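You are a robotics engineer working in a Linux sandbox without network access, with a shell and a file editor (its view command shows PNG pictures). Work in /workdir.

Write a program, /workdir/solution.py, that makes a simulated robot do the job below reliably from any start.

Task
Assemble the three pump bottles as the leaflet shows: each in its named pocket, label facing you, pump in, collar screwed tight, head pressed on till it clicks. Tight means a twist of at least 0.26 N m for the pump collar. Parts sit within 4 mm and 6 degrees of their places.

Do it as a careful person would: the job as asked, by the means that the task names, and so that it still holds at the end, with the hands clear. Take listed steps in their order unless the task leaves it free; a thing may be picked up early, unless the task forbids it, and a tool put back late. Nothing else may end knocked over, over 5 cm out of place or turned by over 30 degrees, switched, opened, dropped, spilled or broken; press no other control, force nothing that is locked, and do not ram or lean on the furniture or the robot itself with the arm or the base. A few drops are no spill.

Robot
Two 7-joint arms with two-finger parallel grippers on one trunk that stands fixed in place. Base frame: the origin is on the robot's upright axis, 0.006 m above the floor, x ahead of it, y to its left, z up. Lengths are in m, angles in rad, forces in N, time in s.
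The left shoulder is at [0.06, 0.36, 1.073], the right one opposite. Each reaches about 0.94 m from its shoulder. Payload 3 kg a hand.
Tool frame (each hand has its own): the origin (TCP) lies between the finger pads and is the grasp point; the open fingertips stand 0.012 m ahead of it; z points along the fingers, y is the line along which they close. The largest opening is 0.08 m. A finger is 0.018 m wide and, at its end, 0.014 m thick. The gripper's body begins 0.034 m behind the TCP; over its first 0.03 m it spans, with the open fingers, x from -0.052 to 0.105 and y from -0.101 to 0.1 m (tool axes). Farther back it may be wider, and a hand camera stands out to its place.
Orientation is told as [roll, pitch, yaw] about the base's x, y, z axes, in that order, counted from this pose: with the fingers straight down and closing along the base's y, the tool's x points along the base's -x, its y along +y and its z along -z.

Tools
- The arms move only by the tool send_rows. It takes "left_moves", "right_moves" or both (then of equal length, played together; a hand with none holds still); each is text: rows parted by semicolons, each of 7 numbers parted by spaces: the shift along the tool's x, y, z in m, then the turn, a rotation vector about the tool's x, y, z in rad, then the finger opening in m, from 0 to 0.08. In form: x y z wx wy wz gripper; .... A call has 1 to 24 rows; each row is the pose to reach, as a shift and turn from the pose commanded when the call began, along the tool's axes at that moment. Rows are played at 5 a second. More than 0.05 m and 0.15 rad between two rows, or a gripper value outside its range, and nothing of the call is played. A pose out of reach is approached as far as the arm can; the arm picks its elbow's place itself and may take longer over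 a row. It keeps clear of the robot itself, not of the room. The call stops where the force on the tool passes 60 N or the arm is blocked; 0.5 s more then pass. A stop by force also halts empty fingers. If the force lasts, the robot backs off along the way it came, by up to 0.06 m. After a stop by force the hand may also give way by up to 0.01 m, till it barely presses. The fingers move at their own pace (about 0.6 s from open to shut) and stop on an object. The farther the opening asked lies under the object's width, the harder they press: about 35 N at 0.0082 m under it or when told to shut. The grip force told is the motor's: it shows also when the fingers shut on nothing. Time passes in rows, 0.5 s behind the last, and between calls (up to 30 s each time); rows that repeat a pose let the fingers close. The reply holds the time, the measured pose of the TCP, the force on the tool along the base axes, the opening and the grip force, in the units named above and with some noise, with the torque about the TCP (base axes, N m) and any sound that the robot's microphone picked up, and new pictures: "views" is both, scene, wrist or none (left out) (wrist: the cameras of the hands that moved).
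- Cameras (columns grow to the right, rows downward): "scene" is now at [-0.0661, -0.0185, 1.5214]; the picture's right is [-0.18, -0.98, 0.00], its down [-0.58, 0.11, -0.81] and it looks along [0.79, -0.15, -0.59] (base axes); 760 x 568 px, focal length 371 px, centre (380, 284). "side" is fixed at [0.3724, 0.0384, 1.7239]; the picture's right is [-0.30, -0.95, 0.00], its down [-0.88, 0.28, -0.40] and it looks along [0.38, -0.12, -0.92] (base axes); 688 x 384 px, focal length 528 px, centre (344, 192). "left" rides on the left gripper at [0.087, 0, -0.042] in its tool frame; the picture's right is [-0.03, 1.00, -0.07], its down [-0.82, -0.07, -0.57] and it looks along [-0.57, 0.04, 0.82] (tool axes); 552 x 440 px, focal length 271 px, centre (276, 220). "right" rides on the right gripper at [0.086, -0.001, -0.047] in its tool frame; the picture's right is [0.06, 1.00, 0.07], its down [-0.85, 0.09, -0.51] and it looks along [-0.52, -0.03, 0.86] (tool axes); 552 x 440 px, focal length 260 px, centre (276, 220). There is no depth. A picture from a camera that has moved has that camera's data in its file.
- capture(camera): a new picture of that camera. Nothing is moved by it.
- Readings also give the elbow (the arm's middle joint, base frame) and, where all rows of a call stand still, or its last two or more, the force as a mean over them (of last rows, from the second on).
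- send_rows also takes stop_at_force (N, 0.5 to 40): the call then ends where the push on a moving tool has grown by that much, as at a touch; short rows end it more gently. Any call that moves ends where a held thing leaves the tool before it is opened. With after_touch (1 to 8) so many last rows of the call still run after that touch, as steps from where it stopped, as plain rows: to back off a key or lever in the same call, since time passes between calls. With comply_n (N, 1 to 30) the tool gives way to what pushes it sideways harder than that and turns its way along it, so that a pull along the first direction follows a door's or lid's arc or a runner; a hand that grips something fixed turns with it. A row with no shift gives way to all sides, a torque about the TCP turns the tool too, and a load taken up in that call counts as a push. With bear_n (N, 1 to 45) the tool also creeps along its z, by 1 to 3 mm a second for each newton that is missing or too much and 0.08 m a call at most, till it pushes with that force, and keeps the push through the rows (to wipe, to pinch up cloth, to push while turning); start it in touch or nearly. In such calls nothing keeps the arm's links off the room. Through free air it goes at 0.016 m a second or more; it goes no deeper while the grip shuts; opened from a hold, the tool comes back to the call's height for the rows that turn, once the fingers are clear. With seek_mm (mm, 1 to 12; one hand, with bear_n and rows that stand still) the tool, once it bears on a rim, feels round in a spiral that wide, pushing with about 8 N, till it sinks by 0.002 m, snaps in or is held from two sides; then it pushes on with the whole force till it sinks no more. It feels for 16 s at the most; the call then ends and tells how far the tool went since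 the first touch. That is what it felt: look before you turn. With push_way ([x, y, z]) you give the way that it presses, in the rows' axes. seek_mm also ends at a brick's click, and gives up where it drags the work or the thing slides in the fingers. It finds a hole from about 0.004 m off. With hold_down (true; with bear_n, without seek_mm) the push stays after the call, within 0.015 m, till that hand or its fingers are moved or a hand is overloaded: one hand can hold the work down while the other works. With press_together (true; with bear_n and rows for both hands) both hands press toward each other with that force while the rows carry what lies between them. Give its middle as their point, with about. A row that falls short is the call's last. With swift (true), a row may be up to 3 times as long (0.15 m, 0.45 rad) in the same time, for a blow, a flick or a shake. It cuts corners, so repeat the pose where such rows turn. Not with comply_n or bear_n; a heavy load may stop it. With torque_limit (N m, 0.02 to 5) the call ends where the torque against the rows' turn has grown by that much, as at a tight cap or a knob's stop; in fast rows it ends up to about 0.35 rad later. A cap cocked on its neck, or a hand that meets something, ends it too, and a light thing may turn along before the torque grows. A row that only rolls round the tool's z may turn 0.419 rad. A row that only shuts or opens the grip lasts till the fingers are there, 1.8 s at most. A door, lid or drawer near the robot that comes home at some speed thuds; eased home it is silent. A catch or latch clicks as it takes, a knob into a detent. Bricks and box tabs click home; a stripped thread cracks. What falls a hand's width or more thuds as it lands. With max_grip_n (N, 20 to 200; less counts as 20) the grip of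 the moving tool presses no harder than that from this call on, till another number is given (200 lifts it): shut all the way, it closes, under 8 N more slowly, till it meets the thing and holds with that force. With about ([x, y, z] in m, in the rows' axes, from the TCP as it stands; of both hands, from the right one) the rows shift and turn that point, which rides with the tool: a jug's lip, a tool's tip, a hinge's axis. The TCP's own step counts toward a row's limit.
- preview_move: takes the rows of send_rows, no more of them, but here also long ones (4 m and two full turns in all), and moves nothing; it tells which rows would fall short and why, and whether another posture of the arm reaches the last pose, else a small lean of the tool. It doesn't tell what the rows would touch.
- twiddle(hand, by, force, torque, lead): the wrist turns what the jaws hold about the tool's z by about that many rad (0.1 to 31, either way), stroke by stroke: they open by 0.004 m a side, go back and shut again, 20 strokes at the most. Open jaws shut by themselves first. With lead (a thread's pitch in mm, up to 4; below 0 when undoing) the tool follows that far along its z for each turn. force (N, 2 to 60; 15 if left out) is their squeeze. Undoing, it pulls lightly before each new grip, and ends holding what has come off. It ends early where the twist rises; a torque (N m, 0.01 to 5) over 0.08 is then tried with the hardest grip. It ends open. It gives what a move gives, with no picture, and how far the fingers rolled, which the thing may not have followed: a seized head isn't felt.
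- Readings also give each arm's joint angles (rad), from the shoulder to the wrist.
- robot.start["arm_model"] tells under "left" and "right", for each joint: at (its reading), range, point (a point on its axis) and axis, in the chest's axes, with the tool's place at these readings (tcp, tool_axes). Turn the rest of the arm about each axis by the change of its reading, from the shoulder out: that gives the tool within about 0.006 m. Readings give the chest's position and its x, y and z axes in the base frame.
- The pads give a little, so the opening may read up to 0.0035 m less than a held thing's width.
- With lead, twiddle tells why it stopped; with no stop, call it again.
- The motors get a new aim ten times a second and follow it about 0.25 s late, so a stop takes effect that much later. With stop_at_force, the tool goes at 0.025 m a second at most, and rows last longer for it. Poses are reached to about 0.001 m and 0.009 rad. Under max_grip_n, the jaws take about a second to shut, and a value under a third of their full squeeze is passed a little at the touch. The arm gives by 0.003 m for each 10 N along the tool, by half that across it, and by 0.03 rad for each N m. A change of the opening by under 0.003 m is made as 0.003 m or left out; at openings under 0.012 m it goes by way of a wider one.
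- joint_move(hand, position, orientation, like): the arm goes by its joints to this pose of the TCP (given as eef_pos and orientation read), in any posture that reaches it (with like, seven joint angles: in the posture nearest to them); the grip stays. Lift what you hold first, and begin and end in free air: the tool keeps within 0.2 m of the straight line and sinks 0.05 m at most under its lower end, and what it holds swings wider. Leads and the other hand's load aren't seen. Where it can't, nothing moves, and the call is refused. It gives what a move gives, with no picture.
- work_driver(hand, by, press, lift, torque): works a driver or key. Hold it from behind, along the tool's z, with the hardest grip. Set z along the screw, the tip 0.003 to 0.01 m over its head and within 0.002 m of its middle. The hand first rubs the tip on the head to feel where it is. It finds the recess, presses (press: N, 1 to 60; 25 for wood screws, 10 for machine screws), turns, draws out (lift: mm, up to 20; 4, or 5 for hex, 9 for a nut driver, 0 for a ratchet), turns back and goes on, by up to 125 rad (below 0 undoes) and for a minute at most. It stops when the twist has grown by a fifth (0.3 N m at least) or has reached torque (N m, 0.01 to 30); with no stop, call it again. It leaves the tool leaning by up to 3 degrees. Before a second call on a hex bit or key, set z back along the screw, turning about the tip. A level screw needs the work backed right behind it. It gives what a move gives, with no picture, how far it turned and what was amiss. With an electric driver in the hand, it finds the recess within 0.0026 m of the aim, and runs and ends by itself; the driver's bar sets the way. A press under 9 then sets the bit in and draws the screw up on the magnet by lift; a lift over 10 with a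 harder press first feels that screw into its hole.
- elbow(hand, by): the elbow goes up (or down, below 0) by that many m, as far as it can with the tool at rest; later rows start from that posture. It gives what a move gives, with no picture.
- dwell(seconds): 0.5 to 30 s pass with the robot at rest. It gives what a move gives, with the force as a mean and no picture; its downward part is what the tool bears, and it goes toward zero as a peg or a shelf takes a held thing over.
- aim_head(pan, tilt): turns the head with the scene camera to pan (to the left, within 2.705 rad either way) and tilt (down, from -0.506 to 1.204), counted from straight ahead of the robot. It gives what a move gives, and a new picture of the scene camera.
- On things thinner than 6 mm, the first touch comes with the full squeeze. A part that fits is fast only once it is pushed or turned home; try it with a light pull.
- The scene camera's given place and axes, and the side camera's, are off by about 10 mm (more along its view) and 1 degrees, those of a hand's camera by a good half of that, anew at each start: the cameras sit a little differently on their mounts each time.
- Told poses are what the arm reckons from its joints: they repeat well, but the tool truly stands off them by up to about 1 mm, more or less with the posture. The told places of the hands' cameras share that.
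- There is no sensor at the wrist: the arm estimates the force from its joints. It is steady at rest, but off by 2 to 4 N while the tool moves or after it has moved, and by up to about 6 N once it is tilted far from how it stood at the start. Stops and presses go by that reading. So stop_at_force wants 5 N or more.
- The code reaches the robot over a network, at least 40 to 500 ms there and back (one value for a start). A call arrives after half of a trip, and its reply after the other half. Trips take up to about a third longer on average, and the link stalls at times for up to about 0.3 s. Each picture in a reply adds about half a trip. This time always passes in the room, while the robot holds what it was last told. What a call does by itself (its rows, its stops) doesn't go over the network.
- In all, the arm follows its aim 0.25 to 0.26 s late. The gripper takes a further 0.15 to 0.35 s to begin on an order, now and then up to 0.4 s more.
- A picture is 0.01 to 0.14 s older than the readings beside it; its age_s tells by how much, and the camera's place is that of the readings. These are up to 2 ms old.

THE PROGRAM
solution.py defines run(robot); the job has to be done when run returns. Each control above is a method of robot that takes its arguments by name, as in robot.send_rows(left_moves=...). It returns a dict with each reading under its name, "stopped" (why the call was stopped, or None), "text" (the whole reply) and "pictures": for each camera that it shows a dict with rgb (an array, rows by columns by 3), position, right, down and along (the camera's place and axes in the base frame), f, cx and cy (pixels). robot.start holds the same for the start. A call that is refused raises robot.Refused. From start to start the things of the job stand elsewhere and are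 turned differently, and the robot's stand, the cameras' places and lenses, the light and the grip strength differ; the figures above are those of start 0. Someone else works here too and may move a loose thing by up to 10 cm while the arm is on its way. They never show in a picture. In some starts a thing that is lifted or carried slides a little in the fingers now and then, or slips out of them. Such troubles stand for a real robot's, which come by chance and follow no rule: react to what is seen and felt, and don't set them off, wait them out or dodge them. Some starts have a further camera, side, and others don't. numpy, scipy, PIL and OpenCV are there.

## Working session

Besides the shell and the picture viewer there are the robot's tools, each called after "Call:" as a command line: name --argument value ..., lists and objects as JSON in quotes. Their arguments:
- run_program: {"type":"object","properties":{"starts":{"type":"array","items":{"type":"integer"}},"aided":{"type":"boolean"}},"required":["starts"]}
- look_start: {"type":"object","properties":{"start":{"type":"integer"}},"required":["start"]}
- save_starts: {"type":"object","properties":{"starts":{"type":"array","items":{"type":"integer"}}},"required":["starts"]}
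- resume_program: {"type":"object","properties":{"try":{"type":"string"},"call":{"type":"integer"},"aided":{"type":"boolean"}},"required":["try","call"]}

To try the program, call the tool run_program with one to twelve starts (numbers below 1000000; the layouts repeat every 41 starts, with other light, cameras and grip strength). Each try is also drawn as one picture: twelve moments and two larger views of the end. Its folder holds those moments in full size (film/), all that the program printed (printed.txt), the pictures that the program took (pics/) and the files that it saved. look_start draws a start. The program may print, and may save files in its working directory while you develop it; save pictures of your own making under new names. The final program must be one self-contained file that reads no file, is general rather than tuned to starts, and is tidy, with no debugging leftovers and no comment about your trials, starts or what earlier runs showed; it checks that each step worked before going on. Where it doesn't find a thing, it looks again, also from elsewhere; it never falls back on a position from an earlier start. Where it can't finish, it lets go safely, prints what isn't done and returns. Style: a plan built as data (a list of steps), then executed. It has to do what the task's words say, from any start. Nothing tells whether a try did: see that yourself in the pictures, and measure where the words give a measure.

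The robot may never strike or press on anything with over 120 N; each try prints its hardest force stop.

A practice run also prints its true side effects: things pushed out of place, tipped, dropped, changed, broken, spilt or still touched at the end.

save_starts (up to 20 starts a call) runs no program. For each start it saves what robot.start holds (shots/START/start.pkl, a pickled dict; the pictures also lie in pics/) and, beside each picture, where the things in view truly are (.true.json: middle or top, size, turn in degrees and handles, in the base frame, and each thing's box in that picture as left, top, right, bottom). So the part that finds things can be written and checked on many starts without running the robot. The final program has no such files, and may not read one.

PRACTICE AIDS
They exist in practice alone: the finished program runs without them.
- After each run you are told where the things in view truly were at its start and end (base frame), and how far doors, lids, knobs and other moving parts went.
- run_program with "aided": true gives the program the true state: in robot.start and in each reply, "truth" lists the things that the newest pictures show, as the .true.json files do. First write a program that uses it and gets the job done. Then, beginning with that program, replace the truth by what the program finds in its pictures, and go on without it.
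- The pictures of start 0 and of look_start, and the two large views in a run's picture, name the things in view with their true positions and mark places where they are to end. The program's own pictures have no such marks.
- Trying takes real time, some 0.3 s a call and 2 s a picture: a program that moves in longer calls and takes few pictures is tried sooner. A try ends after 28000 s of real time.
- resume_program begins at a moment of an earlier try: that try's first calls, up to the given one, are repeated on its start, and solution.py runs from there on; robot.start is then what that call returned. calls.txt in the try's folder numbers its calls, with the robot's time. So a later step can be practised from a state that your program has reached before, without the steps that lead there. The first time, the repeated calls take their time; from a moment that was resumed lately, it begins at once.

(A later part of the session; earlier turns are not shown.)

```bash
cd /workdir && cat src/20_arm.py src/30_vision.py
```

```text
# ---------------------------------------------------------------- one arm

WIDE_OPEN = 0.08
ROWS_PER_CALL = 24
STILL = (np.zeros(3), np.zeros(3))


class Arm:
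    """Moves one hand to poses in the base frame and knows what it can reach."""

    def __init__(self, robot, side):
        self.robot, self.side, self.reply = robot, side, robot.start
        self.sign = 1 if side == "left" else -1
        self.home = tool_pose((0.42, 0.42 * self.sign, 1.1))
        self.opening = min(self.width, WIDE_OPEN)
        self.aim = self.pose
        self.held = self.held_pose = self.transfer = None

        model = robot.start["arm_model"][side]
        joints, tcp = np.array(model["point"]), np.array(model["tcp"])
        tool_z = np.array(model["tool_axes"])[2]
        self.shoulder = joints[0] + robot.start["chest position"]
        self.upper_arm = norm(joints[3] - joints[0])
        self.forearm = norm(joints[5] - joints[3])
        self.hand_length = (tcp - joints[5]) @ tool_z
        self.wrist_offset = norm(np.cross(tcp - joints[5], tool_z))
        self.roll_middle = self.sign * np.mean(model["range"][6])
        self.roll_span = np.ptp(model["range"][6]) / 2

        self.told_mount = inverse(self.pose) @ camera_pose(robot.start["pictures"][side])
        self.mount_error = np.zeros(6)
        self.balance = None

    def reading(self, name):
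        return np.array(self.reply[f"{self.side}_{name}"], float)

    @property
    def pose(self):
        turn = Rotation.from_euler("xyz", self.reading("orientation")).as_rotvec()
        return pose(self.reading("eef_pos"), turn) @ FINGERS_DOWN

    @property
    def width(self):
        return float(self.reading("width"))

    @property
    def twist(self):
        """The torque against a clockwise turn about the upright."""
        return self.reading("moment")[2]

    @property
    def mount(self):
        """The camera's pose in the tool frame."""
        return self.told_mount @ pose(self.mount_error[:3], self.mount_error[3:])

    def strain(self, poses):
        """How near tool poses are to the arm's limits, elbow up: 0 is easy, over 1 impossible."""
        tool_x, tool_y, tool_z, tcp = (poses[..., :3, column] for column in range(4))
        neck = tcp - self.hand_length * tool_z
        toward = self.shoulder - neck
        wrist = neck + self.wrist_offset * unit(toward - dot(toward, tool_z)[..., None] * tool_z)
        span = norm(wrist - self.shoulder)
        along = unit(wrist - self.shoulder)
        ahead = (span ** 2 + self.upper_arm ** 2 - self.forearm ** 2) / (2 * span)
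        rise = np.sqrt(np.maximum(self.upper_arm ** 2 - ahead ** 2, 0))
        elbow = self.shoulder + ahead[..., None] * along + rise[..., None] * unit(Z - along[..., 2:] * along)
        roll = np.arctan2(dot(elbow - neck, tool_y), dot(elbow - neck, tool_x))
        bend = np.arccos(np.clip(dot(unit(neck - elbow), tool_z), -1, 1))
        strains = [1 - (self.upper_arm + self.forearm - 0.004 - span) / 0.035,
                   1 - (span - 0.27) / 0.05,
                   1 - (self.roll_span - 0.25 - abs(wrap(roll - self.roll_middle))) / 0.6,
                   1 - (bend - 0.3) / 0.3]
        return np.maximum(np.max(strains, axis=0), 0)

    def attitude(self, frame):
        """Split a tool pose into its tilt and its yaw, the yaw unwound into the wrist's range."""
        tilt = swing(-Z, frame[:3, 2])
        yaw = yaw_of(pose(turn=-tilt) @ frame @ inverse(FINGERS_DOWN))
        middle = self.easy_yaw(frame[:3, 3])
        return tilt, middle + wrap(yaw - middle)

    def easy_yaw(self, at):
        """The yaw that leaves the wrist in the middle of its range."""
        return self.bearing(at) + self.roll_middle

    def bearing(self, at):
        return np.arctan2(at[1] - self.shoulder[1], at[0] - self.shoulder[0])

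    def line(self, start, goal, step=0.04, turn=0.14):
        """Poses along a straight line, turning the way that the wrist allows."""
        (tilt0, yaw0), (tilt1, yaw1) = self.attitude(start), self.attitude(goal)
        shift = goal[:3, 3] - start[:3, 3]
        angle = np.hypot(abs(yaw1 - yaw0) + norm(np.cross(tilt0, tilt1)) / 2, norm(tilt1 - tilt0))
        count = max(1, int(np.ceil(max(norm(shift) / step, angle / turn))))
        return [pose(start[:3, 3] + part * shift, tilt0 + part * (tilt1 - tilt0))
                @ tool_pose((0, 0, 0), yaw0 + part * (yaw1 - yaw0))
                for part in np.arange(1, count + 1) / count]

    def lines(self, corners, step=0.04, turn=0.14):
        """Poses along straight lines, with a short rest at each corner."""
        return [each for start, goal in zip(corners, corners[1:])
                for each in (*self.line(start, goal, step, turn), goal)][:-1]

    def send(self, rows, **options):
        """Play rows of (shift, turn) in the tool's axes; returns why they stopped, or None."""
        text = "; ".join(" ".join(f"{value:.5f}" for value in (*shift, *turn, self.opening))
                         for shift, turn in rows)
        try:
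            self.reply = self.robot.send_rows(**{f"{self.side}_moves": text}, **options)
        except self.robot.Refused as refusal:
            raise Trouble(f"a move was refused ({refusal})") from refusal
        self.follow_aim(pose(*rows[-1]), not self.reply["stopped"] and "bear_n" not in options)
        if self.held is not None:
            held = self.held
            held.pose = self.pose @ self.held_pose
            if self.width < 0.002 or self.reading("finger_force") < 3:
                self.held, held.lost = None, True
                raise Slipped(f"the {held.name} slipped out of the fingers")
        return self.reply["stopped"]

    def follow_aim(self, played, as_asked):
        """Keep an estimate of the commanded pose, from which the next rows count."""
        error = inverse(self.pose) @ self.aim @ played
        trust = 0.6 * (as_asked and self.is_at(self.aim @ played))
        self.aim = self.pose @ pose(trust * ramp(norm(played[:3, 3]), 0.3, 0) * error[:3, 3], trust * turn_of(error))

    def play(self, poses, **options):
        while poses:
            back = inverse(self.aim)
            rows = [((back @ each)[:3, 3], turn_of(back @ each)) for each in poses[:ROWS_PER_CALL]]
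            rows = rows[:1] + list(itertools.takewhile(lambda row: norm(row[1]) < 2.9, rows[1:]))
            poses = poses[len(rows):]
            stopped = self.send(rows, **options)
            if stopped:
                return stopped
        return None

    def is_at(self, goal, within=0.008):
        error = inverse(goal) @ self.pose
        return norm(error[:3, 3]) < within and norm(turn_of(error)) < 10 * within

    def move(self, *goals, step=0.04):
        """Go through free air by straight lines."""
        stopped = self.play(self.lines((self.pose, *goals), step))
        if stopped or not self.is_at(goals[-1]):
            raise Trouble(f"the {self.side} hand did not get to its place ({stopped or 'it fell short'})")

    def settle(self, goal):
        """Go to a pose nearby and take out what is left of the error."""
        for within in (0.0006, 0.0008, 0.001):
            if not self.is_at(goal, within):
                self.move(goal, step=0.01)

    def feel(self, goal, force=8, step=0.005):
        """Go toward a pose till the hand touches something; tells whether it did."""
        return bool(self.play(self.line(self.pose, goal, step), stop_at_force=force))

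    def seek(self):
        """Bear down lightly and feel round for a hole."""
        self.send([STILL] * 4, bear_n=6, seek_mm=4, push_way=[float(value) for value in -self.pose[2, :3]])

    def shove(self, step):
        """Press down hard, slanting against the arm's outward give; tells whether something clicked."""
        here = self.pose
        self.feel(shifted(here, -0.036 * (Z + 0.1 * level(self.bearing(here[:3, 3])))), 40, step)
        return bool(re.search("heard:.*(snap|click)", self.reply["text"]))

    def roll_to(self, goal):
        """Turn the empty hand briskly about its own axis, and go on to a pose close by."""
        angle = self.attitude(self.aim)[1] - self.attitude(goal)[1]
        turns = np.linspace(0, angle, int(abs(angle) / 0.4) + 2)[1:]
        if self.play([self.aim @ pose(turn=turn * Z) for turn in turns] + [goal]) or not self.is_at(goal):
            raise Trouble(f"the {self.side} hand cannot turn back")

    def grip(self, width, name):
        self.opening = 0.0
        self.send([STILL])
        if not -0.006 < self.width - width < 0.003:
            raise Trouble(f"the fingers did not close on the {name}")

    def release(self):
        self.held, self.opening = None, min(self.width + 0.026, WIDE_OPEN)
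        self.send([STILL])

    def keep_elbow_up(self):
        sag = self.shoulder[2] + 0.08 - self.reading("elbow")[2]
        if sag > 0 and self.strain(self.pose) < 0.2:
            self.reply = self.robot.elbow(hand=self.side, by=float(sag + 0.1))

    def picture(self):
        return View(self, self.robot.capture(camera=self.side)["pictures"][self.side])


def camera_pose(picture):
    axes = np.stack([picture["right"], picture["down"], picture["along"]], axis=1)
    return pose(picture["position"], Rotation.from_matrix(axes).as_rotvec())

# ---------------------------------------------------------------- pictures

TABLE_GREEN = np.float32([108, 126, 100])


def ramp(values, none, full):
    return np.clip((values - none) / (full - none), 0, 1)


def tints(colours):
    """How much redder and how much bluer than green the colours are, and how light."""
    red, green, blue = np.moveaxis(np.log((np.maximum(colours, 0) + 8) / 108), -1, 0)
    return red - green, blue - green, np.maximum(np.maximum(red, green), blue)


def paints_of(colours):
    """How much the colours look like each of the paints; a difference of 1 is a clear one."""
    red, blue, light = tints(colours)
    lit, brown = ramp(light, -1.0, -0.25), ramp(red + 0.25 * blue, 0.25, 0.5)
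    likeness = {"plain": 0 * lit, "black": -light / 0.7, "brown": brown,
                "pale": lit * ramp(red, -0.15, -0.03) * ramp(np.hypot(red, blue), 0.55, 0.25),
                "wood": lit * ramp(red, 0.0, 0.12) * ramp(red - blue, 0.25, 0.5),
                "brass": (1 - brown) * ramp(red, -0.15, 0.0) * ramp(blue, -0.35, -1.0),
                "green": ramp(red, -0.2, -0.42) * ramp(blue, 0.0, -0.15),
                "blue": ramp(red, 0.05, -0.2) * ramp(blue, 0.0, 0.3)}
    return np.stack([likeness[paint] for paint in PAINTS], axis=-1)


def table_colour(image):
    """The colour of the table, which is the greenest large thing in an overview."""
    red, _, light = tints(image)
    lit = light > np.percentile(light, 30)
    return np.median(image[lit & (red < np.percentile(red[lit], 20))], axis=0)


def edge_directions(image):
    """At each pixel, the direction across the edge as a doubled angle; its length tells how clear it is."""
    across, down = (cv2.Sobel(np.sqrt(image + 10), -1, *order) for order in ((1, 0), (0, 1)))
    cosine, sine, energy = (cv2.GaussianBlur(product.sum(axis=2), (0, 0), 0.8)
                            for product in (across ** 2 - down ** 2, 2 * across * down, across ** 2 + down ** 2))
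    return (cosine + 1j * sine) / (energy + np.percentile(energy, 40) + 1e-3)


class View:
    """A picture of a hand camera, and where it was taken."""

    def __init__(self, arm, picture):
        self.arm = arm
        self.tool = camera_pose(picture) @ inverse(arm.told_mount)
        self.focal, self.middle = picture["f"], np.array([picture["cx"], picture["cy"]]) - 0.5
        self.image = cv2.GaussianBlur(np.float32(picture["rgb"]), (0, 0), 0.7)
        if arm.balance is None:
            arm.balance = TABLE_GREEN / table_colour(self.image)
        self.image *= arm.balance
        self.clear = np.pad(np.ones(self.image.shape[:2], np.uint8)[3:-3, 3:-3], 3)
        for prism in fingers_at(round(arm.width, 3)):
            pixels = self.project(carry(self.tool, prism.centre + 1.12 * (prism.edges["point"] - prism.centre)))
            cv2.fillConvexPoly(self.clear, cv2.convexHull(np.int32(pixels)), 0)
        self.paints = np.where(self.clear[..., None], paints_of(self.image), np.nan).astype(np.float32)
        self.directions = edge_directions(self.image)

    @property
    def camera(self):
        return self.tool @ self.arm.mount

    @property
    def eye(self):
        return self.camera[:3, 3]

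    def project(self, points):
        local = carry(inverse(self.camera), points)
        return self.focal * local[..., :2] / np.maximum(local[..., 2:], 1e-3) + self.middle

    def cells(self, pixels):
        """Row and column of pixels; those outside the picture fall on its masked border."""
        return tuple(np.clip(pixels[..., 1 - axis] + 0.5, 0, size - 1).astype(int)
                     for axis, size in enumerate(self.clear.shape))

    def colours(self, points):
        return self.image[self.cells(self.project(points))]

    def sees(self, points, things):
        seen, eye = self.clear[self.cells(self.project(points))] > 0, self.eye
        for thing in things:
            if seen.any():
                seen[seen] = ~thing.hides(eye, points[seen])
        return seen

    def edges(self, thing, things):
        """The part of a thing's outline that is in view."""
        edges = thing.outline(self.eye)
        return edges[self.sees(edges["point"], [other for other in things if other.name != thing.name])]

    def across(self, points, directions):
        """Pixels of points on edges, and the picture's directions across the edges."""
        pixels = self.project(points)
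        return pixels, unit(self.project(points + 1e-4 * directions) - pixels)[..., ::-1] * (1, -1)

    def nearest_steps(self, pixels, normals, spread):
        """How far along each normal the likeliest step of colour lies, and how clear it is."""
        offsets = np.arange(-np.ceil(2.5 * spread) - 1.5, np.ceil(2.5 * spread) + 1.6, 0.5)
        profiles = cv2.remap(self.image, np.float32(pixels[:, None] + offsets[:, None] * normals[:, None]), None,
                             cv2.INTER_CUBIC, borderMode=cv2.BORDER_REPLICATE)
        slopes = norm(profiles[:, 2:] - profiles[:, :-2]) / np.sqrt(4 * profiles.mean(axis=(1, 2)) + 40)[:, None]
        before, peak, after = slopes[:, :-2], slopes[:, 1:-1], slopes[:, 2:]
        places = offsets[2:-2] + 0.25 * (after - before) / np.maximum(2 * peak - before - after, 1e-6)
        merit = np.where((peak >= before) & (peak > after), peak * np.exp(-0.5 * (offsets[2:-2] / spread) ** 2), 0)
        best = np.arange(len(pixels)), merit.argmax(axis=1)
        return np.where(merit[best] > 0, places[best], 0), merit[best] ** 2 / (merit[best] ** 2 + 1)

    def contrasts(self, edges, shifts=np.zeros(3), narrow=1.0):
        """For shifted edges, how much more of their paint lies just inside them than just outside."""
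        outward = narrow * edges["margin"][:, None] * unit(np.cross(edges["direction"], self.eye - edges["point"]))
        inner, outer = (self.paints[(*self.cells(self.project(edges["point"] + side * outward + shifts[..., None, :])),
                                     edges["paint"])] for side in SIDES)
        return np.clip(np.nan_to_num(inner - outer), -1, 1)


def fit(moving, views, things, slack, shared=(0, 0), mounts=(0, 0), spreads=(4, 3, 2, 1.5, 1, 1), guides=None):
    """Move things till their outlines lie on the pictures' edges, or on those of their guides.

    The columns of slack are the shifts and turns by which each may be off; shared tells the same for
    their common height and scale, and mounts for the cameras' shift and turn on the hands.
    """
    arms = list(dict.fromkeys(view.arm for view in views))
    slacks = linalg.block_diag(*shared, *[slack] * len(moving), *np.tile(np.repeat(mounts, 3), len(arms)))
    gone = np.linalg.pinv(slacks) @ np.concatenate([np.zeros(2 + 6 * len(moving)), *(arm.mount_error for arm in arms)])
    outlines, first_cameras = {}, {view: view.camera for view in views}
    for count, spread in enumerate(spreads):
        matrix, pull = np.eye(len(slacks)), -gone
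        for thing, view in guides or itertools.product(moving, views):
            if count % 3 == 0:
                edges = view.edges(thing, things)
                outlines[thing, view] = thing.to_own(edges["point"]), edges["direction"]
            own_points, directions = outlines[thing, view]
            if len(own_points) < 6:
                continue
            points, camera = thing.to_base(own_points), view.camera
            pixels, normals = view.across(points, directions)
            if guides:
                aims = carry(camera @ inverse(first_cameras[view]), guides[thing, view].to_base(own_points))
                misses, weights = dot(view.project(aims) - pixels, normals), 1
            else:
                misses, weights = view.nearest_steps(pixels, normals, spread)
            local, levers = carry(inverse(camera), points), points - thing.at
            seen_rate = np.column_stack([view.focal * normals, dot(view.middle - pixels, normals)]) / local[:, 2:]
            rate = seen_rate @ camera[:3, :3].T
            first, mount = 2 + 6 * moving.index(thing), 2 + 6 * (len(moving) + arms.index(view.arm))
            columns = np.r_[0:2, first:first + 6, mount:mount + 6]
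            rates = np.column_stack([rate[:, 2], dot(rate, levers), rate, np.cross(levers, rate),
                                     -seen_rate, -np.cross(local, seen_rate)]) @ slacks[np.ix_(columns, columns)]
            weights = weights / (0.25 * spread ** 2 + misses ** 2)
            matrix[np.ix_(columns, columns)] += (rates.T * weights) @ rates
            pull[columns] += (rates.T * weights) @ misses
        step = np.linalg.solve(matrix, pull)
        gone, change = gone + step, slacks @ step
        twists = change[2:].reshape(-1, 6)
        for thing, twist in zip(moving, twists):
            thing.pose = pose(thing.at + twist[:3] + change[0] * Z, twist[3:]) @ shifted(thing.pose, -thing.at)
            thing.scale *= 1 + change[1]
        for arm, twist in zip(arms, twists[len(moving):]):
            arm.mount_error = arm.mount_error + twist


def agreement(thing, views, things):
    """How well the pictures show a thing at its pose, from 0 to 1."""
    matches, contrasts = [], []
    for view in views:
        edges = view.edges(thing, things)
        pixels, normals = view.across(edges["point"], edges["direction"])
        matches.extend((view.directions[view.cells(pixels)] * (normals @ (1, -1j)) ** 2).real)
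        contrasts.extend(view.contrasts(edges[edges["paint"] > 0], narrow=0.6))
    match, contrast = (max(sum(values), 0) / (len(values) + 5) for values in (matches, contrasts))
    return match ** 0.75 * contrast ** 0.25


def fitted(thing, frame, views, things, slack):
    """The sighting of a thing that begins with a guess at its pose."""
    seen = replace(thing, pose=frame)
    fit([seen], views, things, slack, spreads=(6, 5, 4, 3, 3, 2, 1.5, 1, 1))
    seen.agreement = agreement(seen, views, things)
    return seen


def best_first(sightings):
    return sorted(sightings, key=lambda seen: -seen.agreement)


def search(thing, views, things, stances, reach, slack, tries=3):
    """Sightings of a thing within a horizontal reach of some poses, the best first."""
    count = int(np.ceil(reach / thing.shape.grain))
    steps = thing.shape.grain * np.arange(-count, count + 1)
    shifts = steps[:, None, None] * X + steps[:, None] * Y
    strips = np.array_split(np.arange(len(steps)), int(np.ceil(reach / 0.08)))
    scores = np.zeros((len(stances), len(steps), len(steps)))
    for (index, stance), view, rows, columns in itertools.product(enumerate(stances), views, strips, strips):
        tile = np.ix_(rows, columns)
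        middle = shifts[tile].mean(axis=(0, 1))
        edges = replace(thing, pose=shifted(stance, middle)).outline(view.eye)
        edges = edges[edges["paint"] > 0]
        edges = edges[np.linspace(0, len(edges) - 1, 40).astype(int)]
        scores[index][tile] += view.contrasts(edges, shifts[tile] - middle).mean(axis=-1)
    best = scores.max(axis=0)
    peaks = np.argwhere((best == ndimage.maximum_filter(best, 5)) & (best > 0.25 * best.max()))
    sightings = []
    for peak in sorted(peaks, key=lambda peak: -best[tuple(peak)])[:tries]:
        around = norm(shifts - shifts[tuple(peak)]) < 2 * thing.shape.grain
        nearby = scores[:, around]
        guesses = [shifted(stances[index], shifts[around][nearby[index].argmax()])
                   for index in np.argsort(-nearby.max(axis=1))[:6]]
        sightings.append(best_first(fitted(thing, guess, views, things, slack) for guess in guesses)[0])
    return best_first(sightings)
```

```bash
cd /workdir && cat src/40_bench.py src/50_plan.py
```

```text
# ---------------------------------------------------------------- what is known of the table

SEEN = 0.42
STANDING = np.diag((0.02, 0.02, 0, 0, 0, 0.3))
FLOATING = np.diag((0.03, 0.03, 0.02, 0, 0, 0.3))
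ON_AXIS = np.diag((0.0001, 0.0001, 0.01, 0, 0, 0.1))
HELD_FIRM = np.diag((0, 0.0005, 0.003, 0, 0, 0))
HELD_LOOSE = np.diag((0.0002, 0.0005, 0.003, 0.01, 0.1, 0.1))
MOUNT_SLACK = (0.005, 0.007)
CELL = 0.005
GROUND = np.stack(np.meshgrid(np.arange(0.4, 1.1, CELL), np.arange(-0.6, 0.8, CELL), 0, indexing="ij"), -1)[:, :, 0]


def ground_cells(points):
    cells = np.round((points[..., :2] - GROUND[0, 0, :2]) / CELL).astype(int)
    return tuple(np.clip(cells[..., axis], 0, GROUND.shape[axis] - 1) for axis in range(2))


def front_grid(xs, zs, depth):
    """Points on a thing's front, in its own frame, row by row."""
    return np.array([[(x, -depth, z) for x in xs] for z in zs])


class Bench:
    """Where the things are, and where there is room."""

    def __init__(self):
        self.things, self.table, self.scale = [], 0.0, 1.0
        self.holder = self.tray = None
        self.order = COLOURS
        self.room = np.zeros(GROUND.shape[:2])
        self.backdrop = np.zeros((0, 3))

    def named(self, name):
        return next(thing for thing in self.things if thing.name == name)

    def load(self, thing):
        """Everything that rests on a thing."""
        direct = [other for other in self.things if other.rests_on is thing]
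        return direct + [more for other in direct for more in self.load(other)]

    def move(self, thing, to):
        change = to @ inverse(thing.pose)
        for each in (thing, *self.load(thing)):
            each.pose = change @ each.pose

    def pocket(self, place):
        """A bottle's pose in the holder's frame."""
        return pose(self.scale * (place * POCKET_PITCH * X + POCKET_FLOOR * Z))

    def add(self, names, shape, views, at, reach, rests_on=None):
        """Find so many standing things of a shape around a point."""
        sample = Thing(names[0], shape, scale=self.scale, rests_on=rests_on)
        stances = [upright(*at, yaw) for yaw in shape.yaws()]
        found = []
        for seen in search(sample, views, self.things, stances, reach, FLOATING, tries=3 * len(names) + 1):
            if seen.agreement > 0.7 * SEEN and all(apart(seen.pose, other.pose) > 0.02 for other in found):
                found.append(seen)
        if len(found) < len(names):
            raise Trouble(f"the {names[len(found)]} is not to be seen")
        found = [replace(seen, name=name, pose=upright(*seen.at[:2], at[2], yaw_of(seen.pose)))
                 for seen, name in zip(found, names)]
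        self.things += found
        return found

    def find_holder(self, views):
        stances = [upright(0.77, 0.1, height, yaw) for height in (0.70, 0.74, 0.78) for yaw in HOLDER.yaws()]
        sightings = [seen for view in views[1:-1]
                     for seen in search(Thing("holder", HOLDER), [view], [], stances, 0.24, FLOATING, tries=2)]
        self.holder = max(sightings, key=lambda seen: seen.agreement, default=None)
        if self.holder is None or self.holder.agreement < SEEN:
            raise Trouble("the holder is not to be seen")
        self.things = [self.holder]
        self.calibrate(views, 0.06)

    def find_parts(self, left_views, right_views):
        (x, y, _), floor = self.holder.at, self.table + TRAY_FLOOR * self.scale
        for colour in COLOURS:
            self.add([f"{colour} bottle"], BOTTLES[colour], left_views, (x - 0.05, y + 0.3, floor), 0.3)
        ordinals = ("first", "second", "third")
        pumps = self.add([f"{which} pump" for which in ordinals], PUMP, right_views,
                         (x, y - 0.3, self.table + RACK_TOP * self.scale), 0.24)
        right, middle, left = sorted((pump.at for pump in pumps), key=lambda at: at[1])
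        if norm(left + right - 2 * middle) > 0.02:
            raise Trouble("the pumps are not to be seen in their rack")
        rack = upright(*middle[:2], self.table, np.arctan2(*(right - left)[1::-1]))
        self.tray = Thing("pump tray", PUMP_TRAY, rack @ pose(-RACK_LINE * self.scale * Y), self.scale)
        self.things.append(self.tray)
        for pump in pumps:
            pump.rests_on = self.tray
        for name, shape in (("collar", COLLAR), ("head", HEAD)):
            self.add([f"{which} {name}" for which in ordinals], shape, right_views,
                     self.tray.to_base((0, -0.03, TRAY_FLOOR)), 0.14, self.tray)

    def calibrate(self, views, reach):
        """Fit the things, their scale, the table's height and the cameras' mounts to all views at once."""
        guides = {}
        for thing, view in itertools.product(self.things, views):
            if thing is not self.tray and len(view.edges(thing, self.things)) > 0.6 * len(thing.outline(view.eye)):
                for seen in search(thing, [view], self.things, [thing.pose], reach, FLOATING, tries=2)[:1]:
                    if seen.agreement > SEEN:
                        guides[thing, view] = seen
        if len({view for _, view in guides}) < len(views) / 2:
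            raise Trouble("the pictures do not agree")
        fit(self.things, views, self.things, STANDING, (0.05, 0.1), MOUNT_SLACK, (30, 20, 10, 6, 4, 3), guides)
        fit(self.things, views, self.things, STANDING, (0.01, 0.02), MOUNT_SLACK)
        self.table, self.scale = self.holder.at[2], self.holder.scale

    def set_height(self, table, views):
        """Take the table's height from a touch, and fit the cameras' mounts to that."""
        for share in (0.5, 1):
            rise = share * (table - self.table)
            self.table += rise
            for thing in self.things:
                thing.pose = shifted(thing.pose, rise * Z)
            fit(self.things, views, self.things, STANDING, (0, 0.02), MOUNT_SLACK)
        self.scale = self.holder.scale

    def map_table(self, views):
        """Note how much bare table there is around each spot, and what stands behind the work."""
        points = (GROUND + self.table * Z).reshape(-1, 3)
        looks, green, wood = np.zeros((3, len(points)))
        table_red, table_blue, _ = tints(TABLE_GREEN)
        for view in views:
            seen, colours = view.sees(points, self.things), view.colours(points)
            red, blue, _ = tints(colours)
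            looks += seen
            green += seen & (abs(red - table_red + 0.02) < 0.09) & (abs(blue - table_blue + 0.03) < 0.15)
            wood += seen & (red - blue > 0.3) & (red > 0.05)
        under = [(abs(thing.to_own(points)[:, :2]) < thing.shape.points[:, :2].max(axis=0) + rim).all(axis=1)
                 for thing, rim in ((self.holder, 0.008), (self.tray, 0.002), (self.holder, 0.05))]
        bare = (green > 0.45 * looks) | under[0] | (under[2] & (looks == 0))
        bare = ndimage.median_filter(bare.reshape(self.room.shape), 5)
        self.room = CELL * ndimage.distance_transform_edt(np.pad(bare & ~under[1].reshape(bare.shape), 1))[1:-1, 1:-1]
        low = bare | ((green + wood > 0.4 * looks) | under[1]).reshape(bare.shape)
        behind = ndimage.binary_opening(~low & (GROUND[..., 0] > self.holder.at[0]), iterations=5)
        behind = np.logical_or.accumulate(ndimage.binary_propagation(behind & (GROUND[..., 0] > 1.0), mask=behind))
        face = GROUND[behind & ~ndimage.binary_erosion(behind, border_value=1)][::2]
        self.backdrop = np.vstack([face + (self.table + height) * Z for height in np.arange(0.03, 0.28, 0.03)])

    def face_tints(self, thing, turn, grid, views):
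        """For each view that shows a side of a thing: how squarely it does, and the tints on a grid there."""
        side = replace(thing, pose=thing.pose @ pose(turn=turn * Z))
        points = side.to_base(grid)
        for view in views:
            facing = unit(points.mean(axis=(0, 1)) - view.eye) @ side.pose[:3, 1]
            if facing > 0.25 and view.sees(points.reshape(-1, 3), self.things).all():
                yield facing, np.array(tints(view.colours(points)))

    def read_label(self, bottle, views):
        """Evidence for the label on each of a bottle's sides: above 0 it is there, at 0 the side is unseen."""
        grid = front_grid(np.linspace(-0.015, 0.015, 7), (0.030, 0.041, 0.083, 0.093), 0.026)
        evidence = np.zeros(4)
        for side in range(4):
            for facing, (_, _, light) in self.face_tints(bottle, side * np.pi / 2, grid, views):
                lighter = min(np.median(light[1] - light[0]), np.median(light[2] - light[3]))
                evidence[side] += facing * np.clip(lighter / 0.08 - 1, -1, 2)
        return evidence

    def read_plates(self, views):
        """Evidence for the name plates on the holder's front and back, with the order of their colours."""
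        grid = front_grid(POCKET_PITCH * (np.arange(36) / 12 - 1.5 + 1 / 24), (0.015, 0.024, 0.031), 0.046)
        hues = {"brown": (0.8, -0.3), "green": (-0.8, -0.5), "blue": (-0.4, 0.9)}
        orders = list(itertools.permutations(COLOURS))
        evidence = np.zeros((2, len(orders)))
        for side in range(2):
            for facing, tint in self.face_tints(self.holder, side * np.pi, grid, views):
                plates = np.median((tint[:2, :2].mean(axis=1) - tint[:2, 2]).reshape(2, 3, 12)[..., 2:-2], axis=-1).T
                match = np.array([np.sum((plates - plates.mean(axis=0)) * [hues[colour] for colour in order])
                                  for order in orders])
                evidence[side] += facing * np.maximum(match / 0.1 - 1, -1)
        return evidence.max(axis=1), orders[evidence.max(axis=0).argmax()]

    def spot(self, thing, views, reach=0.012, stances=None):
        """Look for a thing, with what rests on it, around where it is believed to be; tells whether it is there."""
        load = self.load(thing)
        for bottle in (other for other in load if other.rests_on is self.holder):
            self.move(bottle, thing.pose @ self.pocket(round(thing.to_own(bottle.at)[0] / POCKET_PITCH)))
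        others = [other for other in self.things if other is not thing and other not in load and not other.lost]
        rivals = [other for other in others if other.kind == thing.kind]
        slack = STANDING * (1, 1, 1, 1, 1, thing.shape.period > 0 and thing.rests_on is not self.holder)
        whole, pivot = thing.joined(load), pose(views[0].tool[:3, 3] if load and views else thing.at)
        sightings = search(whole, views, others, stances or [thing.pose], reach, slack, tries=1 if reach < 0.03 else 6)
        sightings += [fitted(whole, pivot @ pose(turn=turn * Z) @ inverse(pivot) @ thing.pose, views, others, slack)
                      for turn in ((0, 0.05, -0.05, -0.12, -0.2) if slack[5, 5] else (0,))]
        for seen in best_first(sightings):
            thing.agreement = seen.agreement
            if seen.agreement < SEEN:
                break
            if all(apart(seen.pose, rival.pose) > 0.015 for rival in rivals):
                turn = yaw_of(inverse(thing.pose) @ seen.pose)
                self.move(thing, seen.pose @ pose(turn=(wrap(turn, whole.shape.period or 1e-6) - turn) * Z))
                thing.lost = False
                return True
        return False

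    def spot_on_axis(self, part, frame, views):
        """The best sighting of a part at a pose or a little above it."""
        slack = ON_AXIS * (1, 1, 1, 1, 1, part.shape.period > 0)
        return best_first(fitted(part, shifted(frame, rise * Z), views, self.things, slack)
                          for rise in (-0.003, 0, 0.003, 0.006, 0.009))[0]

    def spot_in_hand(self, arm, view):
        """See whether the held part has slid down between the fingers, or has turned."""
        part, tool = arm.held, arm.pose
        axes = linalg.block_diag(np.column_stack([tool[:3, :2], Z]), tool[:3, :3])
        axes[:3] += np.cross(axes[3:].T, part.at - tool[:3, 3]).T
        axes[:, 5] *= part.shape.period > 0
        slid = [shifted(part.pose, -drop * Z) for drop in (0, 0.003, 0.006, 0.009)]
        firm = best_first(fitted(part, guess, [view], self.things, axes @ HELD_FIRM) for guess in slid)[0]
        turns = [0.12 * side * axis for side in SIDES for axis in ((Y, Z) if part.shape.period else (Y,))]
        turned = [tool @ pose(turn=turn) @ inverse(tool) @ guess for guess in slid[::2] for turn in turns]
        loose = best_first(fitted(part, guess, [view], self.things, axes @ HELD_LOOSE) for guess in turned)[0]
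        seen = loose if loose.agreement > firm.agreement + 0.12 else firm
        part.agreement = seen.agreement
        if seen.agreement > SEEN:
            part.pose, arm.held_pose = seen.pose, inverse(tool) @ seen.pose

    def clearance_of(self, arm, poses):
        held = arm.held and replace(arm.held, pose=arm.held_pose)
        return self.clearance(poses, max(arm.opening, arm.width), (arm.held,), held).min()

    def clearance(self, poses, opening, ignored=(), held=None):
        """For each tool pose, the least distance of the hand and of what it holds from everything else."""
        points = np.vstack([self.backdrop] + [thing.to_base(thing.shape.points)
                                              for thing in self.things if thing not in ignored])
        bodies = [(pose(), 1.0, (*HAND_BODY, *fingers_at(round(opening, 3))))]
        if held is not None:
            bodies.append((held.pose, held.scale, held.shape.prisms))
        gaps = []
        for tool in poses:
            gap = min(0.05, 0.008 + carry(tool, HAND_CORNERS)[:, 2].min() - self.table - TRAY_FLOOR)
            near = points[norm(points - tool[:3, 3]) < 0.25]
            for offset, scale, prisms in bodies:
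                own = carry(inverse(tool @ offset), near) / scale
                for prism in prisms:
                    close = own[norm(own - prism.centre) < prism.radius + 0.025]
                    gap = min(gap, scale * prism.distance(close).min(initial=1))
            gaps.append(gap)
        return np.array(gaps)

# ---------------------------------------------------------------- choosing grips, ways and places

FACING_ROBOT = -np.pi / 2
HOVER = 0.07
ALL_ROUND = np.arange(24) * np.pi / 12
LEANS = (0, 0.1, -0.1, 0.2, -0.2, 0.3, -0.3, 0.4, -0.4)
MOST_STRAIN = 0.95


@dataclass(frozen=True)
class Hold:
    """Where the fingers take a part: the TCP and the tool's yaw in the part's frame, and the width there."""
    at: tuple
    yaw: float
    width: float
    cost: float = 0.0


@dataclass(frozen=True)
class Handling:
    """How a part is held, how far it rises to come free, and how far it sinks to its seat."""
    holds: list
    spare_opening: float
    lift: float
    entry: float
    lean_cost: float
    slants: tuple = (0,)
    proud: float = 0.004


def handling_of(part):
    size = part.scale
    if part.shape is HOLDER:
        height = HOLDER_TOP * size - 0.008
        walls = [Hold((0, side * 0.0363 * size, height), yaw, 0.0193 * size) for side in SIDES for yaw in (0, np.pi)]
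        dividers = [Hold((side * POCKET_PITCH * size / 2, 0, height), way * np.pi / 2, 0.0307 * size)
                    for side in SIDES for way in SIDES]
        return Handling(walls + dividers, 0.02, 0.035, 0.035, 1.5, proud=0.012)
    if part.shape is PUMP:
        length = TUBE_LENGTH * size + 0.012
        return Handling([Hold((0, 0, 0.0175), yaw, 0.0132 * size) for yaw in ALL_ROUND], 0.02, length, length, 6)
    if part.shape is COLLAR:
        holds = [Hold((0, 0, height), yaw, 0.036 * size, cost)
                 for height, cost in ((0.017, 0), (0.011 * size + 0.0135, 2)) for yaw in ALL_ROUND]
        return Handling(holds, 0.009, 0, (STEM_TOP + COLLAR_LOOSE) * size + 0.008, 3, (0, 0.6, -0.6), 0.007)
    if part.shape is HEAD:
        holds = [Hold((0, 0, height), side * np.pi / 2 + skew, 0.025 * size, cost + abs(skew) + 0.6 * (side < 0))
                 for height, cost in ((0.019 * size, 0), (0.011 * size + 0.0135, 1))
                 for side in SIDES for skew in (0, 0.25, -0.25, 0.5, -0.5)]
        return Handling(holds, 0.009, 0, HEAD_DEPTH * size + 0.008, 3, (0, 0.6, -0.6), 0.011)
    holds = [Hold((0, 0, BOTTLE_TOP * size + 0.001), yaw, 0.0274 * size) for yaw in ALL_ROUND]
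    return Handling(holds, 0.02, 0.04, (HOLDER_TOP - POCKET_FLOOR) * size + 0.012, 5)


@dataclass
class Seat:
    """Where a part belongs: a pose in the frame of its support, or in the base frame."""
    support: Thing
    offset: np.ndarray

    @property
    def pose(self):
        return self.support.pose @ self.offset if self.support else self.offset


@dataclass
class Transfer:
    """A way to bring a part to its seat: tool is the grip in the part's frame, turn the part's on the seat."""
    cost: float
    arm: Arm
    tool: np.ndarray
    width: float
    opening: float
    way: np.ndarray
    path: list
    origin: Seat
    turn: float = 0.0


def strain_cost(strain):
    return np.where(strain > MOST_STRAIN, np.inf, strain ** 2)


def gap_cost(gap):
    return np.where(gap < 0, np.inf, 3 * ramp(gap, 0.012, 0) ** 3)


def path_cost(bench, arm, path, opening, ignored):
    cost = strain_cost(arm.strain(np.array(path)).max())
    if np.isinf(cost):
        return np.inf
    aside = abs(wrap(arm.attitude(path[0])[1] - arm.bearing(path[0][:3, 3])))
    return float(cost + 0.05 * aside + gap_cost(bench.clearance(path, opening, ignored).min()))


def rising(tool, height, way=Z):
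    return [shifted(tool, part * way) for part in np.linspace(0, height, int(height / 0.025) + 2)]


def picks(bench, arm, part, lean, ignored):
    """The ways in which a hand with this lean can take a part from where it is."""
    handling = handling_of(part)
    for hold in handling.holds:
        tool, opening = tool_pose(hold.at, hold.yaw, lean), hold.width + handling.spare_opening
        grip = part.pose @ tool
        options = []
        for slant in handling.slants:
            way = unit(Z + slant * np.cross(grip[:3, 1], Z))
            path = rising(grip, max(HOVER, handling.lift), way)
            path += rising(path[-1], 0.05)[1:] if slant else []
            cost = path_cost(bench, arm, path, opening, ignored) + 0.3 * abs(slant)
            options.append(Transfer(cost + hold.cost + handling.lean_cost * abs(lean), arm, tool, hold.width,
                                    opening, way, path, Seat(None, part.pose)))
            if cost < 0.3:
                break
        best = min(options, key=lambda option: option.cost)
        if np.isfinite(best.cost):
            yield best


def plan_transfer(bench, arms, part, seat):
    """The easiest way to bring a part onto a seat, or None."""
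    handling, ignored = handling_of(part), [part, seat.support]
    if seat.support not in (None, bench.holder):
        ignored += bench.load(seat.support)
    best, place_costs = None, {}
    for lean, arm in itertools.product(LEANS, arms):
        if best and best.cost < handling.lean_cost * abs(lean):
            break
        for pick in picks(bench, arm, part, lean, (part,)):
            for turn in (0,) if part.shape.period else ALL_ROUND:
                tool = seat.pose @ pose(turn=turn * Z) @ pick.tool
                key = arm, tuple(np.round(tool, 4).flat)
                if key not in place_costs:
                    place_costs[key] = path_cost(bench, arm, rising(tool, handling.entry), pick.opening, ignored)
                if pick.cost + place_costs[key] < (best.cost if best else np.inf):
                    best = replace(pick, cost=pick.cost + place_costs[key], turn=turn)
    return best


def reach_cost(arm, points, lean_cost):
    """How hard it is for an arm to work at each of these points."""
    return np.min([strain_cost(arm.strain(np.array([tool_pose(at, arm.bearing(at), lean) for at in points])))
                   + lean_cost * lean for lean in (0, 0.1, 0.2, 0.3)], axis=0)


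def crowding_cost(bench, arm, part, feet):
    """How hard it is to pick a part up when a bottle stands at each of these points."""
    ignored = [thing for thing in bench.things if thing is part or bench.tray not in (thing, thing.rests_on)]
    heights, radii = bench.scale * np.array([(0.05, 0.085, 0.13, 0.16), (0.03, 0.03, 0.018, 0.018)])
    column = feet[:, None] + heights[:, None] * Z
    costs = np.full(len(feet), 4.0)
    for pick in (pick for lean in LEANS[:7] for pick in picks(bench, arm, part, lean, ignored)):
        open_ = costs > pick.cost
        own = np.array([carry(inverse(tool), column[open_]) for tool in pick.path])
        gaps = np.min([prism.distance(own) - radii for prism in HAND_BODY], axis=(0, 1, 3))
        costs[open_] = np.minimum(costs[open_], pick.cost + gap_cost(gaps))
    return costs


def holder_places(bench, left, right):
    """Poses on the bare table in which the holder faces the robot, the handiest first."""
    holder = bench.holder
    outline = holder.scale * HOLDER.points[::3]
    places, costs = [], []
    for yaw in FACING_ROBOT + np.array([0, 0.12, -0.12, 0.24, -0.24]):
        centres = GROUND[::2, ::2][bench.room[::2, ::2] > 0.045] + bench.table * Z
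        centres = centres[np.all([norm(centres - arm.shoulder) < 0.92 for arm in (left, right)], axis=0)]
        room = bench.room[ground_cells(centres[:, None] + carry(pose(turn=yaw * Z), outline))].min(axis=1)
        places += [upright(*centre, yaw) for centre in centres[room > 0.008]]
        costs.extend(3 * abs(yaw - FACING_ROBOT) + 2 * ramp(room[room > 0.008], 0.04, 0.005) ** 2)
    if abs(wrap(yaw_of(holder.pose) - FACING_ROBOT)) < 0.1:
        places, costs = places + [holder.pose], costs + [-0.3]
    if not places:
        return []
    feet = np.array([carry(place, holder.scale * POCKET_PITCH * np.outer(ROW, X)) for place in places])
    spots, index = np.unique(np.round(feet.reshape(-1, 3) / 0.008) * 0.008, axis=0, return_inverse=True)
    index = index.reshape(-1, 3)
    reach = reach_cost(left, spots + 0.17 * bench.scale * Z, 5) + reach_cost(right, spots + 0.27 * bench.scale * Z, 8)
    costs = costs + np.minimum(reach, 6)[index].sum(axis=1)
    for part in bench.things:
        if part.shape in (COLLAR, HEAD):
            costs += crowding_cost(bench, right, part, spots)[index].max(axis=1)
    return [places[each] for each in np.argsort(costs)]


def within_reach(arm, tool):
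    """The tool pose, drawn toward the shoulder as far as it has to be."""
    inward = -level(arm.bearing(tool[:3, 3]))
    return next((each for each in rising(tool, 0.15, inward) if arm.strain(each) < MOST_STRAIN), tool)


def route(bench, arm, goal):
    """Corners of a clear way for the hand and its load to a pose, as low as it can be."""
    start = arm.pose

    def gap(*corners):
        path = [corners[0]] + arm.lines(corners, 0.02, 0.14)
        if arm.strain(np.array(path)).max() > max(1, arm.strain(start) + 0.02):
            return -1
        return bench.clearance_of(arm, path)

    least = min(0.008, gap(start), gap(goal)) - 0.002
    for height in np.arange(min(start[2, 3], goal[2, 3]), max(start[2, 3], goal[2, 3], bench.table + 0.4) + 0.05, 0.02):
        up, over = (within_reach(arm, shifted(end, (height - end[2, 3]) * Z)) if height > end[2, 3] else end
                    for end in (start, goal))
        turns = [[shifted(over, up[:3, 3] - over[:3, 3])], [shifted(up, over[:3, 3] - up[:3, 3])]]
        for between in [[]] + turns * (arm.held is bench.holder):
            if gap(up, *between, over) > 0.015 and min(gap(start, up), gap(over, goal)) > least:
                return [corner for corner in (up, *between, over) if corner is not start and corner is not goal] + [goal]
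    raise Trouble(f"there is no clear way for the {arm.side} hand")


def vantages(bench, arm, target, distance, azimuth, pitch):
    """Poses from which a hand's camera looks at a point, nearest to the wished direction first."""
    mount = arm.mount
    for turn, nod in sorted(itertools.product((0, 0.25, -0.25, 0.5, -0.5), (0, 0.15, -0.15, 0.3, -0.3)), key=norm):
        along = np.sin(pitch + nod) * level(azimuth + turn) - np.cos(pitch + nod) * Z
        tool = tool_pose((0, 0, 0), azimuth + turn, pitch + nod - np.arctan2(-mount[0, 2], mount[2, 2]))
        tool = shifted(tool, target - distance * along - (tool @ mount)[:3, 3])
        if tool[0, 3] > 0.33 and arm.strain(tool) < 0.7 and bench.clearance_of(arm, [tool]) > 0.02:
            yield np.hypot(turn, nod) + arm.strain(tool), tool
```

```bash
cd /workdir && cat src/60_hands.py
```

```text
# ---------------------------------------------------------------- looking, taking and putting

class Hands:
    """The two arms at the bench. One works at a time, while the other waits aside."""

    def __init__(self, robot):
        self.arms = self.left, self.right = Arm(robot, "left"), Arm(robot, "right")
        self.bench = Bench()

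    def park(self, *arms):
        for arm in arms:
            if not arm.is_at(arm.home):
                arm.move(*route(self.bench, arm, arm.home))

    def travel(self, arm, goal):
        self.park(*(other for other in self.arms if other is not arm))
        arm.move(*route(self.bench, arm, goal))
        arm.keep_elbow_up()

    def look(self, target, azimuths, distance=0.28, pitch=0.6, arms=None):
        """Pictures of a point from those of these directions that a hand can get to."""
        views = []
        for azimuth in azimuths:
            options = []
            for arm in arms or [arm for arm in self.arms if arm.held] or self.arms:
                if not arm.held:
                    arm.opening = WIDE_OPEN
                nearest = itertools.islice(vantages(self.bench, arm, target, distance, azimuth, pitch), 3)
                options += [(cost + apart(tool, arm.pose) + apart(tool, arm.home), arm, tool) for cost, tool in nearest]
            if options:
                _, arm, tool = min(options, key=lambda option: option[0])
                self.travel(arm, tool)
                views.append(arm.picture())
        return views

    def find_front(self, thing, views):
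        """Turn a bottle's or the holder's frame to its label or its name plates, with more looks if need be."""
        bench, looked_at = self.bench, set()
        while True:
            if thing is bench.holder:
                evidence, bench.order = bench.read_plates(views)
            else:
                evidence = bench.read_label(thing, views) + thing.blank_sides
            azimuths = wrap(yaw_of(thing.pose) + np.pi / 2 + thing.shape.period * np.arange(len(evidence)))
            doubtful = set(np.flatnonzero(evidence > -0.5))
            if evidence.max() > 1 or len(doubtful) == 1 or doubtful <= looked_at:
                break
            side = min(doubtful - looked_at, key=lambda side: abs(azimuths[side]) - evidence[side])
            looked_at.add(side)
            views = views + self.look(thing.at + 0.03 * Z, [0.75 * azimuths[side]], pitch=0.8)
        thing.pose = thing.pose @ pose(turn=evidence.argmax() * thing.shape.period * Z)
        thing.blank_sides = np.roll(np.clip(evidence, -0.4, 0), -evidence.argmax())

    def find(self, thing):
        """Look for a thing that is not where it was, from several sides."""
        bench = self.bench
        thing.lost, thing.blank_sides = True, 0.0
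        middle = upright(*thing.at[:2], bench.table)
        views = self.look(middle[:3, 3], (0.6, -0.6), 0.36, 0.45)
        stances = [shifted(middle, height * Z) @ pose(turn=yaw * Z) for height in (0, TRAY_FLOOR * bench.scale)
                   for yaw in thing.joined(bench.load(thing)).shape.yaws()]
        if not bench.spot(thing, views, 0.16, stances):
            raise Trouble(f"the {thing.name} is not to be found")
        if thing.kind in ("holder", "bottle") and not bench.load(thing):
            self.find_front(thing, views)

    def approach(self, part, seat):
        """Bring an open hand over a part, and see that the part is still there."""
        for _ in range(3):
            if part.lost:
                self.find(part)
            transfer = plan_transfer(self.bench, self.arms, part, seat)
            if transfer is None:
                raise Trouble(f"no hand can bring the {part.name} to its place")
            arm, planned = transfer.arm, part.pose
            arm.opening = transfer.opening
            self.travel(arm, transfer.path[-1])
            if not self.bench.spot(part, [arm.picture()], 0.12 if part.shape is HOLDER else 0.012):
                part.lost = True
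            elif apart(part.pose, planned) < 0.005:
                return transfer
        raise Trouble(f"the {part.name} does not stay in its place")

    def take(self, part, seat):
        """Pick a part up in a way that suits its seat."""
        transfer = self.approach(part, seat)
        arm, grip = transfer.arm, part.pose @ transfer.tool
        arm.move(*(shifted(grip, height * transfer.way) for height in (HOVER, 0.035)), step=0.025)
        if arm.feel(grip) and not arm.is_at(grip, 0.002):
            raise Trouble(f"the fingers met something on their way to the {part.name}")
        arm.grip(transfer.width, part.name)
        arm.held, arm.held_pose, arm.transfer, part.rests_on = part, inverse(arm.pose) @ part.pose, transfer, None
        arm.move(shifted(grip, (handling_of(part).lift or HOVER) * transfer.way), step=0.012)
        return arm

    def present(self, arm, seat):
        """Bring the held part over its seat, and line the two up by the camera."""
        bench, entry = self.bench, handling_of(arm.held).entry * Z
        for _ in range(4):
            self.travel(arm, shifted(seat.pose, entry) @ inverse(arm.held_pose))
            if not seat.support:
                return
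            view = arm.picture()
            bench.spot_in_hand(arm, view)
            if not all(bench.spot(each, [view]) for each in dict.fromkeys((bench.holder, seat.support))):
                self.find(bench.holder)
            goal = shifted(seat.pose, entry) @ inverse(arm.held_pose)
            if arm.is_at(goal, 0.005):
                arm.settle(goal)
                return
        raise Trouble(f"the {arm.held.name} does not line up with its place")

    def put(self, arm, seat):
        """Lower the held part onto its seat by touch, and let go."""
        part, highest = arm.held, seat.pose[2, 3] + handling_of(arm.held).proud
        self.present(arm, seat)
        goal = seat.pose @ inverse(arm.held_pose)
        if part.shape is HEAD and seat.support:
            self.feel_for_stem(arm, goal)
            arm.shove(0.002)
        elif arm.feel(shifted(goal, -0.004 * Z), force=7) and part.at[2] > highest:
            arm.seek()
            if part.at[2] > highest:
                raise Trouble(f"the {part.name} does not go home")
        self.let_go(arm, seat)

    @staticmethod
    def feel_for_stem(arm, goal):
        """Touch the stem with the rim of the held head, then around its middle, till the stem enters."""
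        across, rim = goal[:3, 1], None
        grid = sorted(itertools.product(range(-3, 4), ROW), key=lambda spot: np.hypot(spot[0] - 0.1, 1.6 * spot[1]))
        for ahead, aside in [(0, 3.5), *grid]:
            tool = shifted(goal, 0.0013 * (ahead * np.cross(Z, across) + aside * across))
            over = shifted(tool, (0.015 if rim is None else rim + 0.003 - tool[2, 3]) * Z)
            arm.move(shifted(arm.pose, (over[2, 3] - arm.pose[2, 3]) * Z), over)
            if not arm.feel(tool, force=6, step=0.002):
                break
            if rim is None:
                rim = arm.pose[2, 3]
            elif arm.pose[2, 3] < rim - 0.0007:
                return
        raise Trouble(f"the {arm.held.name} does not find the stem")

    def let_go(self, arm, seat):
        """Open the hand, and see from a little higher that the part stays on its seat and not on a pad."""
        part, grip = arm.held, arm.pose
        arm.release()
        part.rests_on = seat.support
        for wipe in (0, 0.008, -0.008):
            if wipe:
                arm.feel(grip)
                arm.feel(grip @ pose(wipe * X))
            arm.move(shifted(grip, 0.018 * Z), step=0.01)
            if self.sits(part, seat, [arm.picture()]):
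                arm.move(within_reach(arm, shifted(grip, HOVER * Z)), step=0.02)
                return
        raise Trouble(f"the {part.name} does not sit in its place")

    def sits(self, part, seat, views):
        """Whether the pictures show a part on its seat."""
        bench, part.pose = self.bench, seat.pose
        if seat.support:
            bench.spot(bench.holder, views)
            seen = bench.spot_on_axis(part, seat.pose, views)
            part.lost = seen.agreement < SEEN or norm(seen.at - part.at) > handling_of(part).proud
        else:
            part.lost = not bench.spot(part, views)
        return not part.lost

    def back_off(self):
        """After a trouble, lift the working hand clear."""
        for arm in self.arms:
            with contextlib.suppress(Trouble):
                if not arm.is_at(arm.home):
                    if not arm.held and arm.opening == 0:
                        arm.release()
                    arm.feel(shifted(arm.pose, 0.05 * Z), force=30)

    def withdraw(self):
        """Set down what is still held where it came from, and take the hands away."""
        for arm in sorted(self.arms, key=lambda arm: not arm.held):
            with contextlib.suppress(Trouble):
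                if arm.held:
                    self.put(arm, arm.transfer.origin)
            with contextlib.suppress(Trouble):
                if arm.held:
                    arm.feel(shifted(arm.pose, -0.3 * Z))
                    arm.release()
            self.back_off()
            with contextlib.suppress(Trouble):
                self.park(arm)
```

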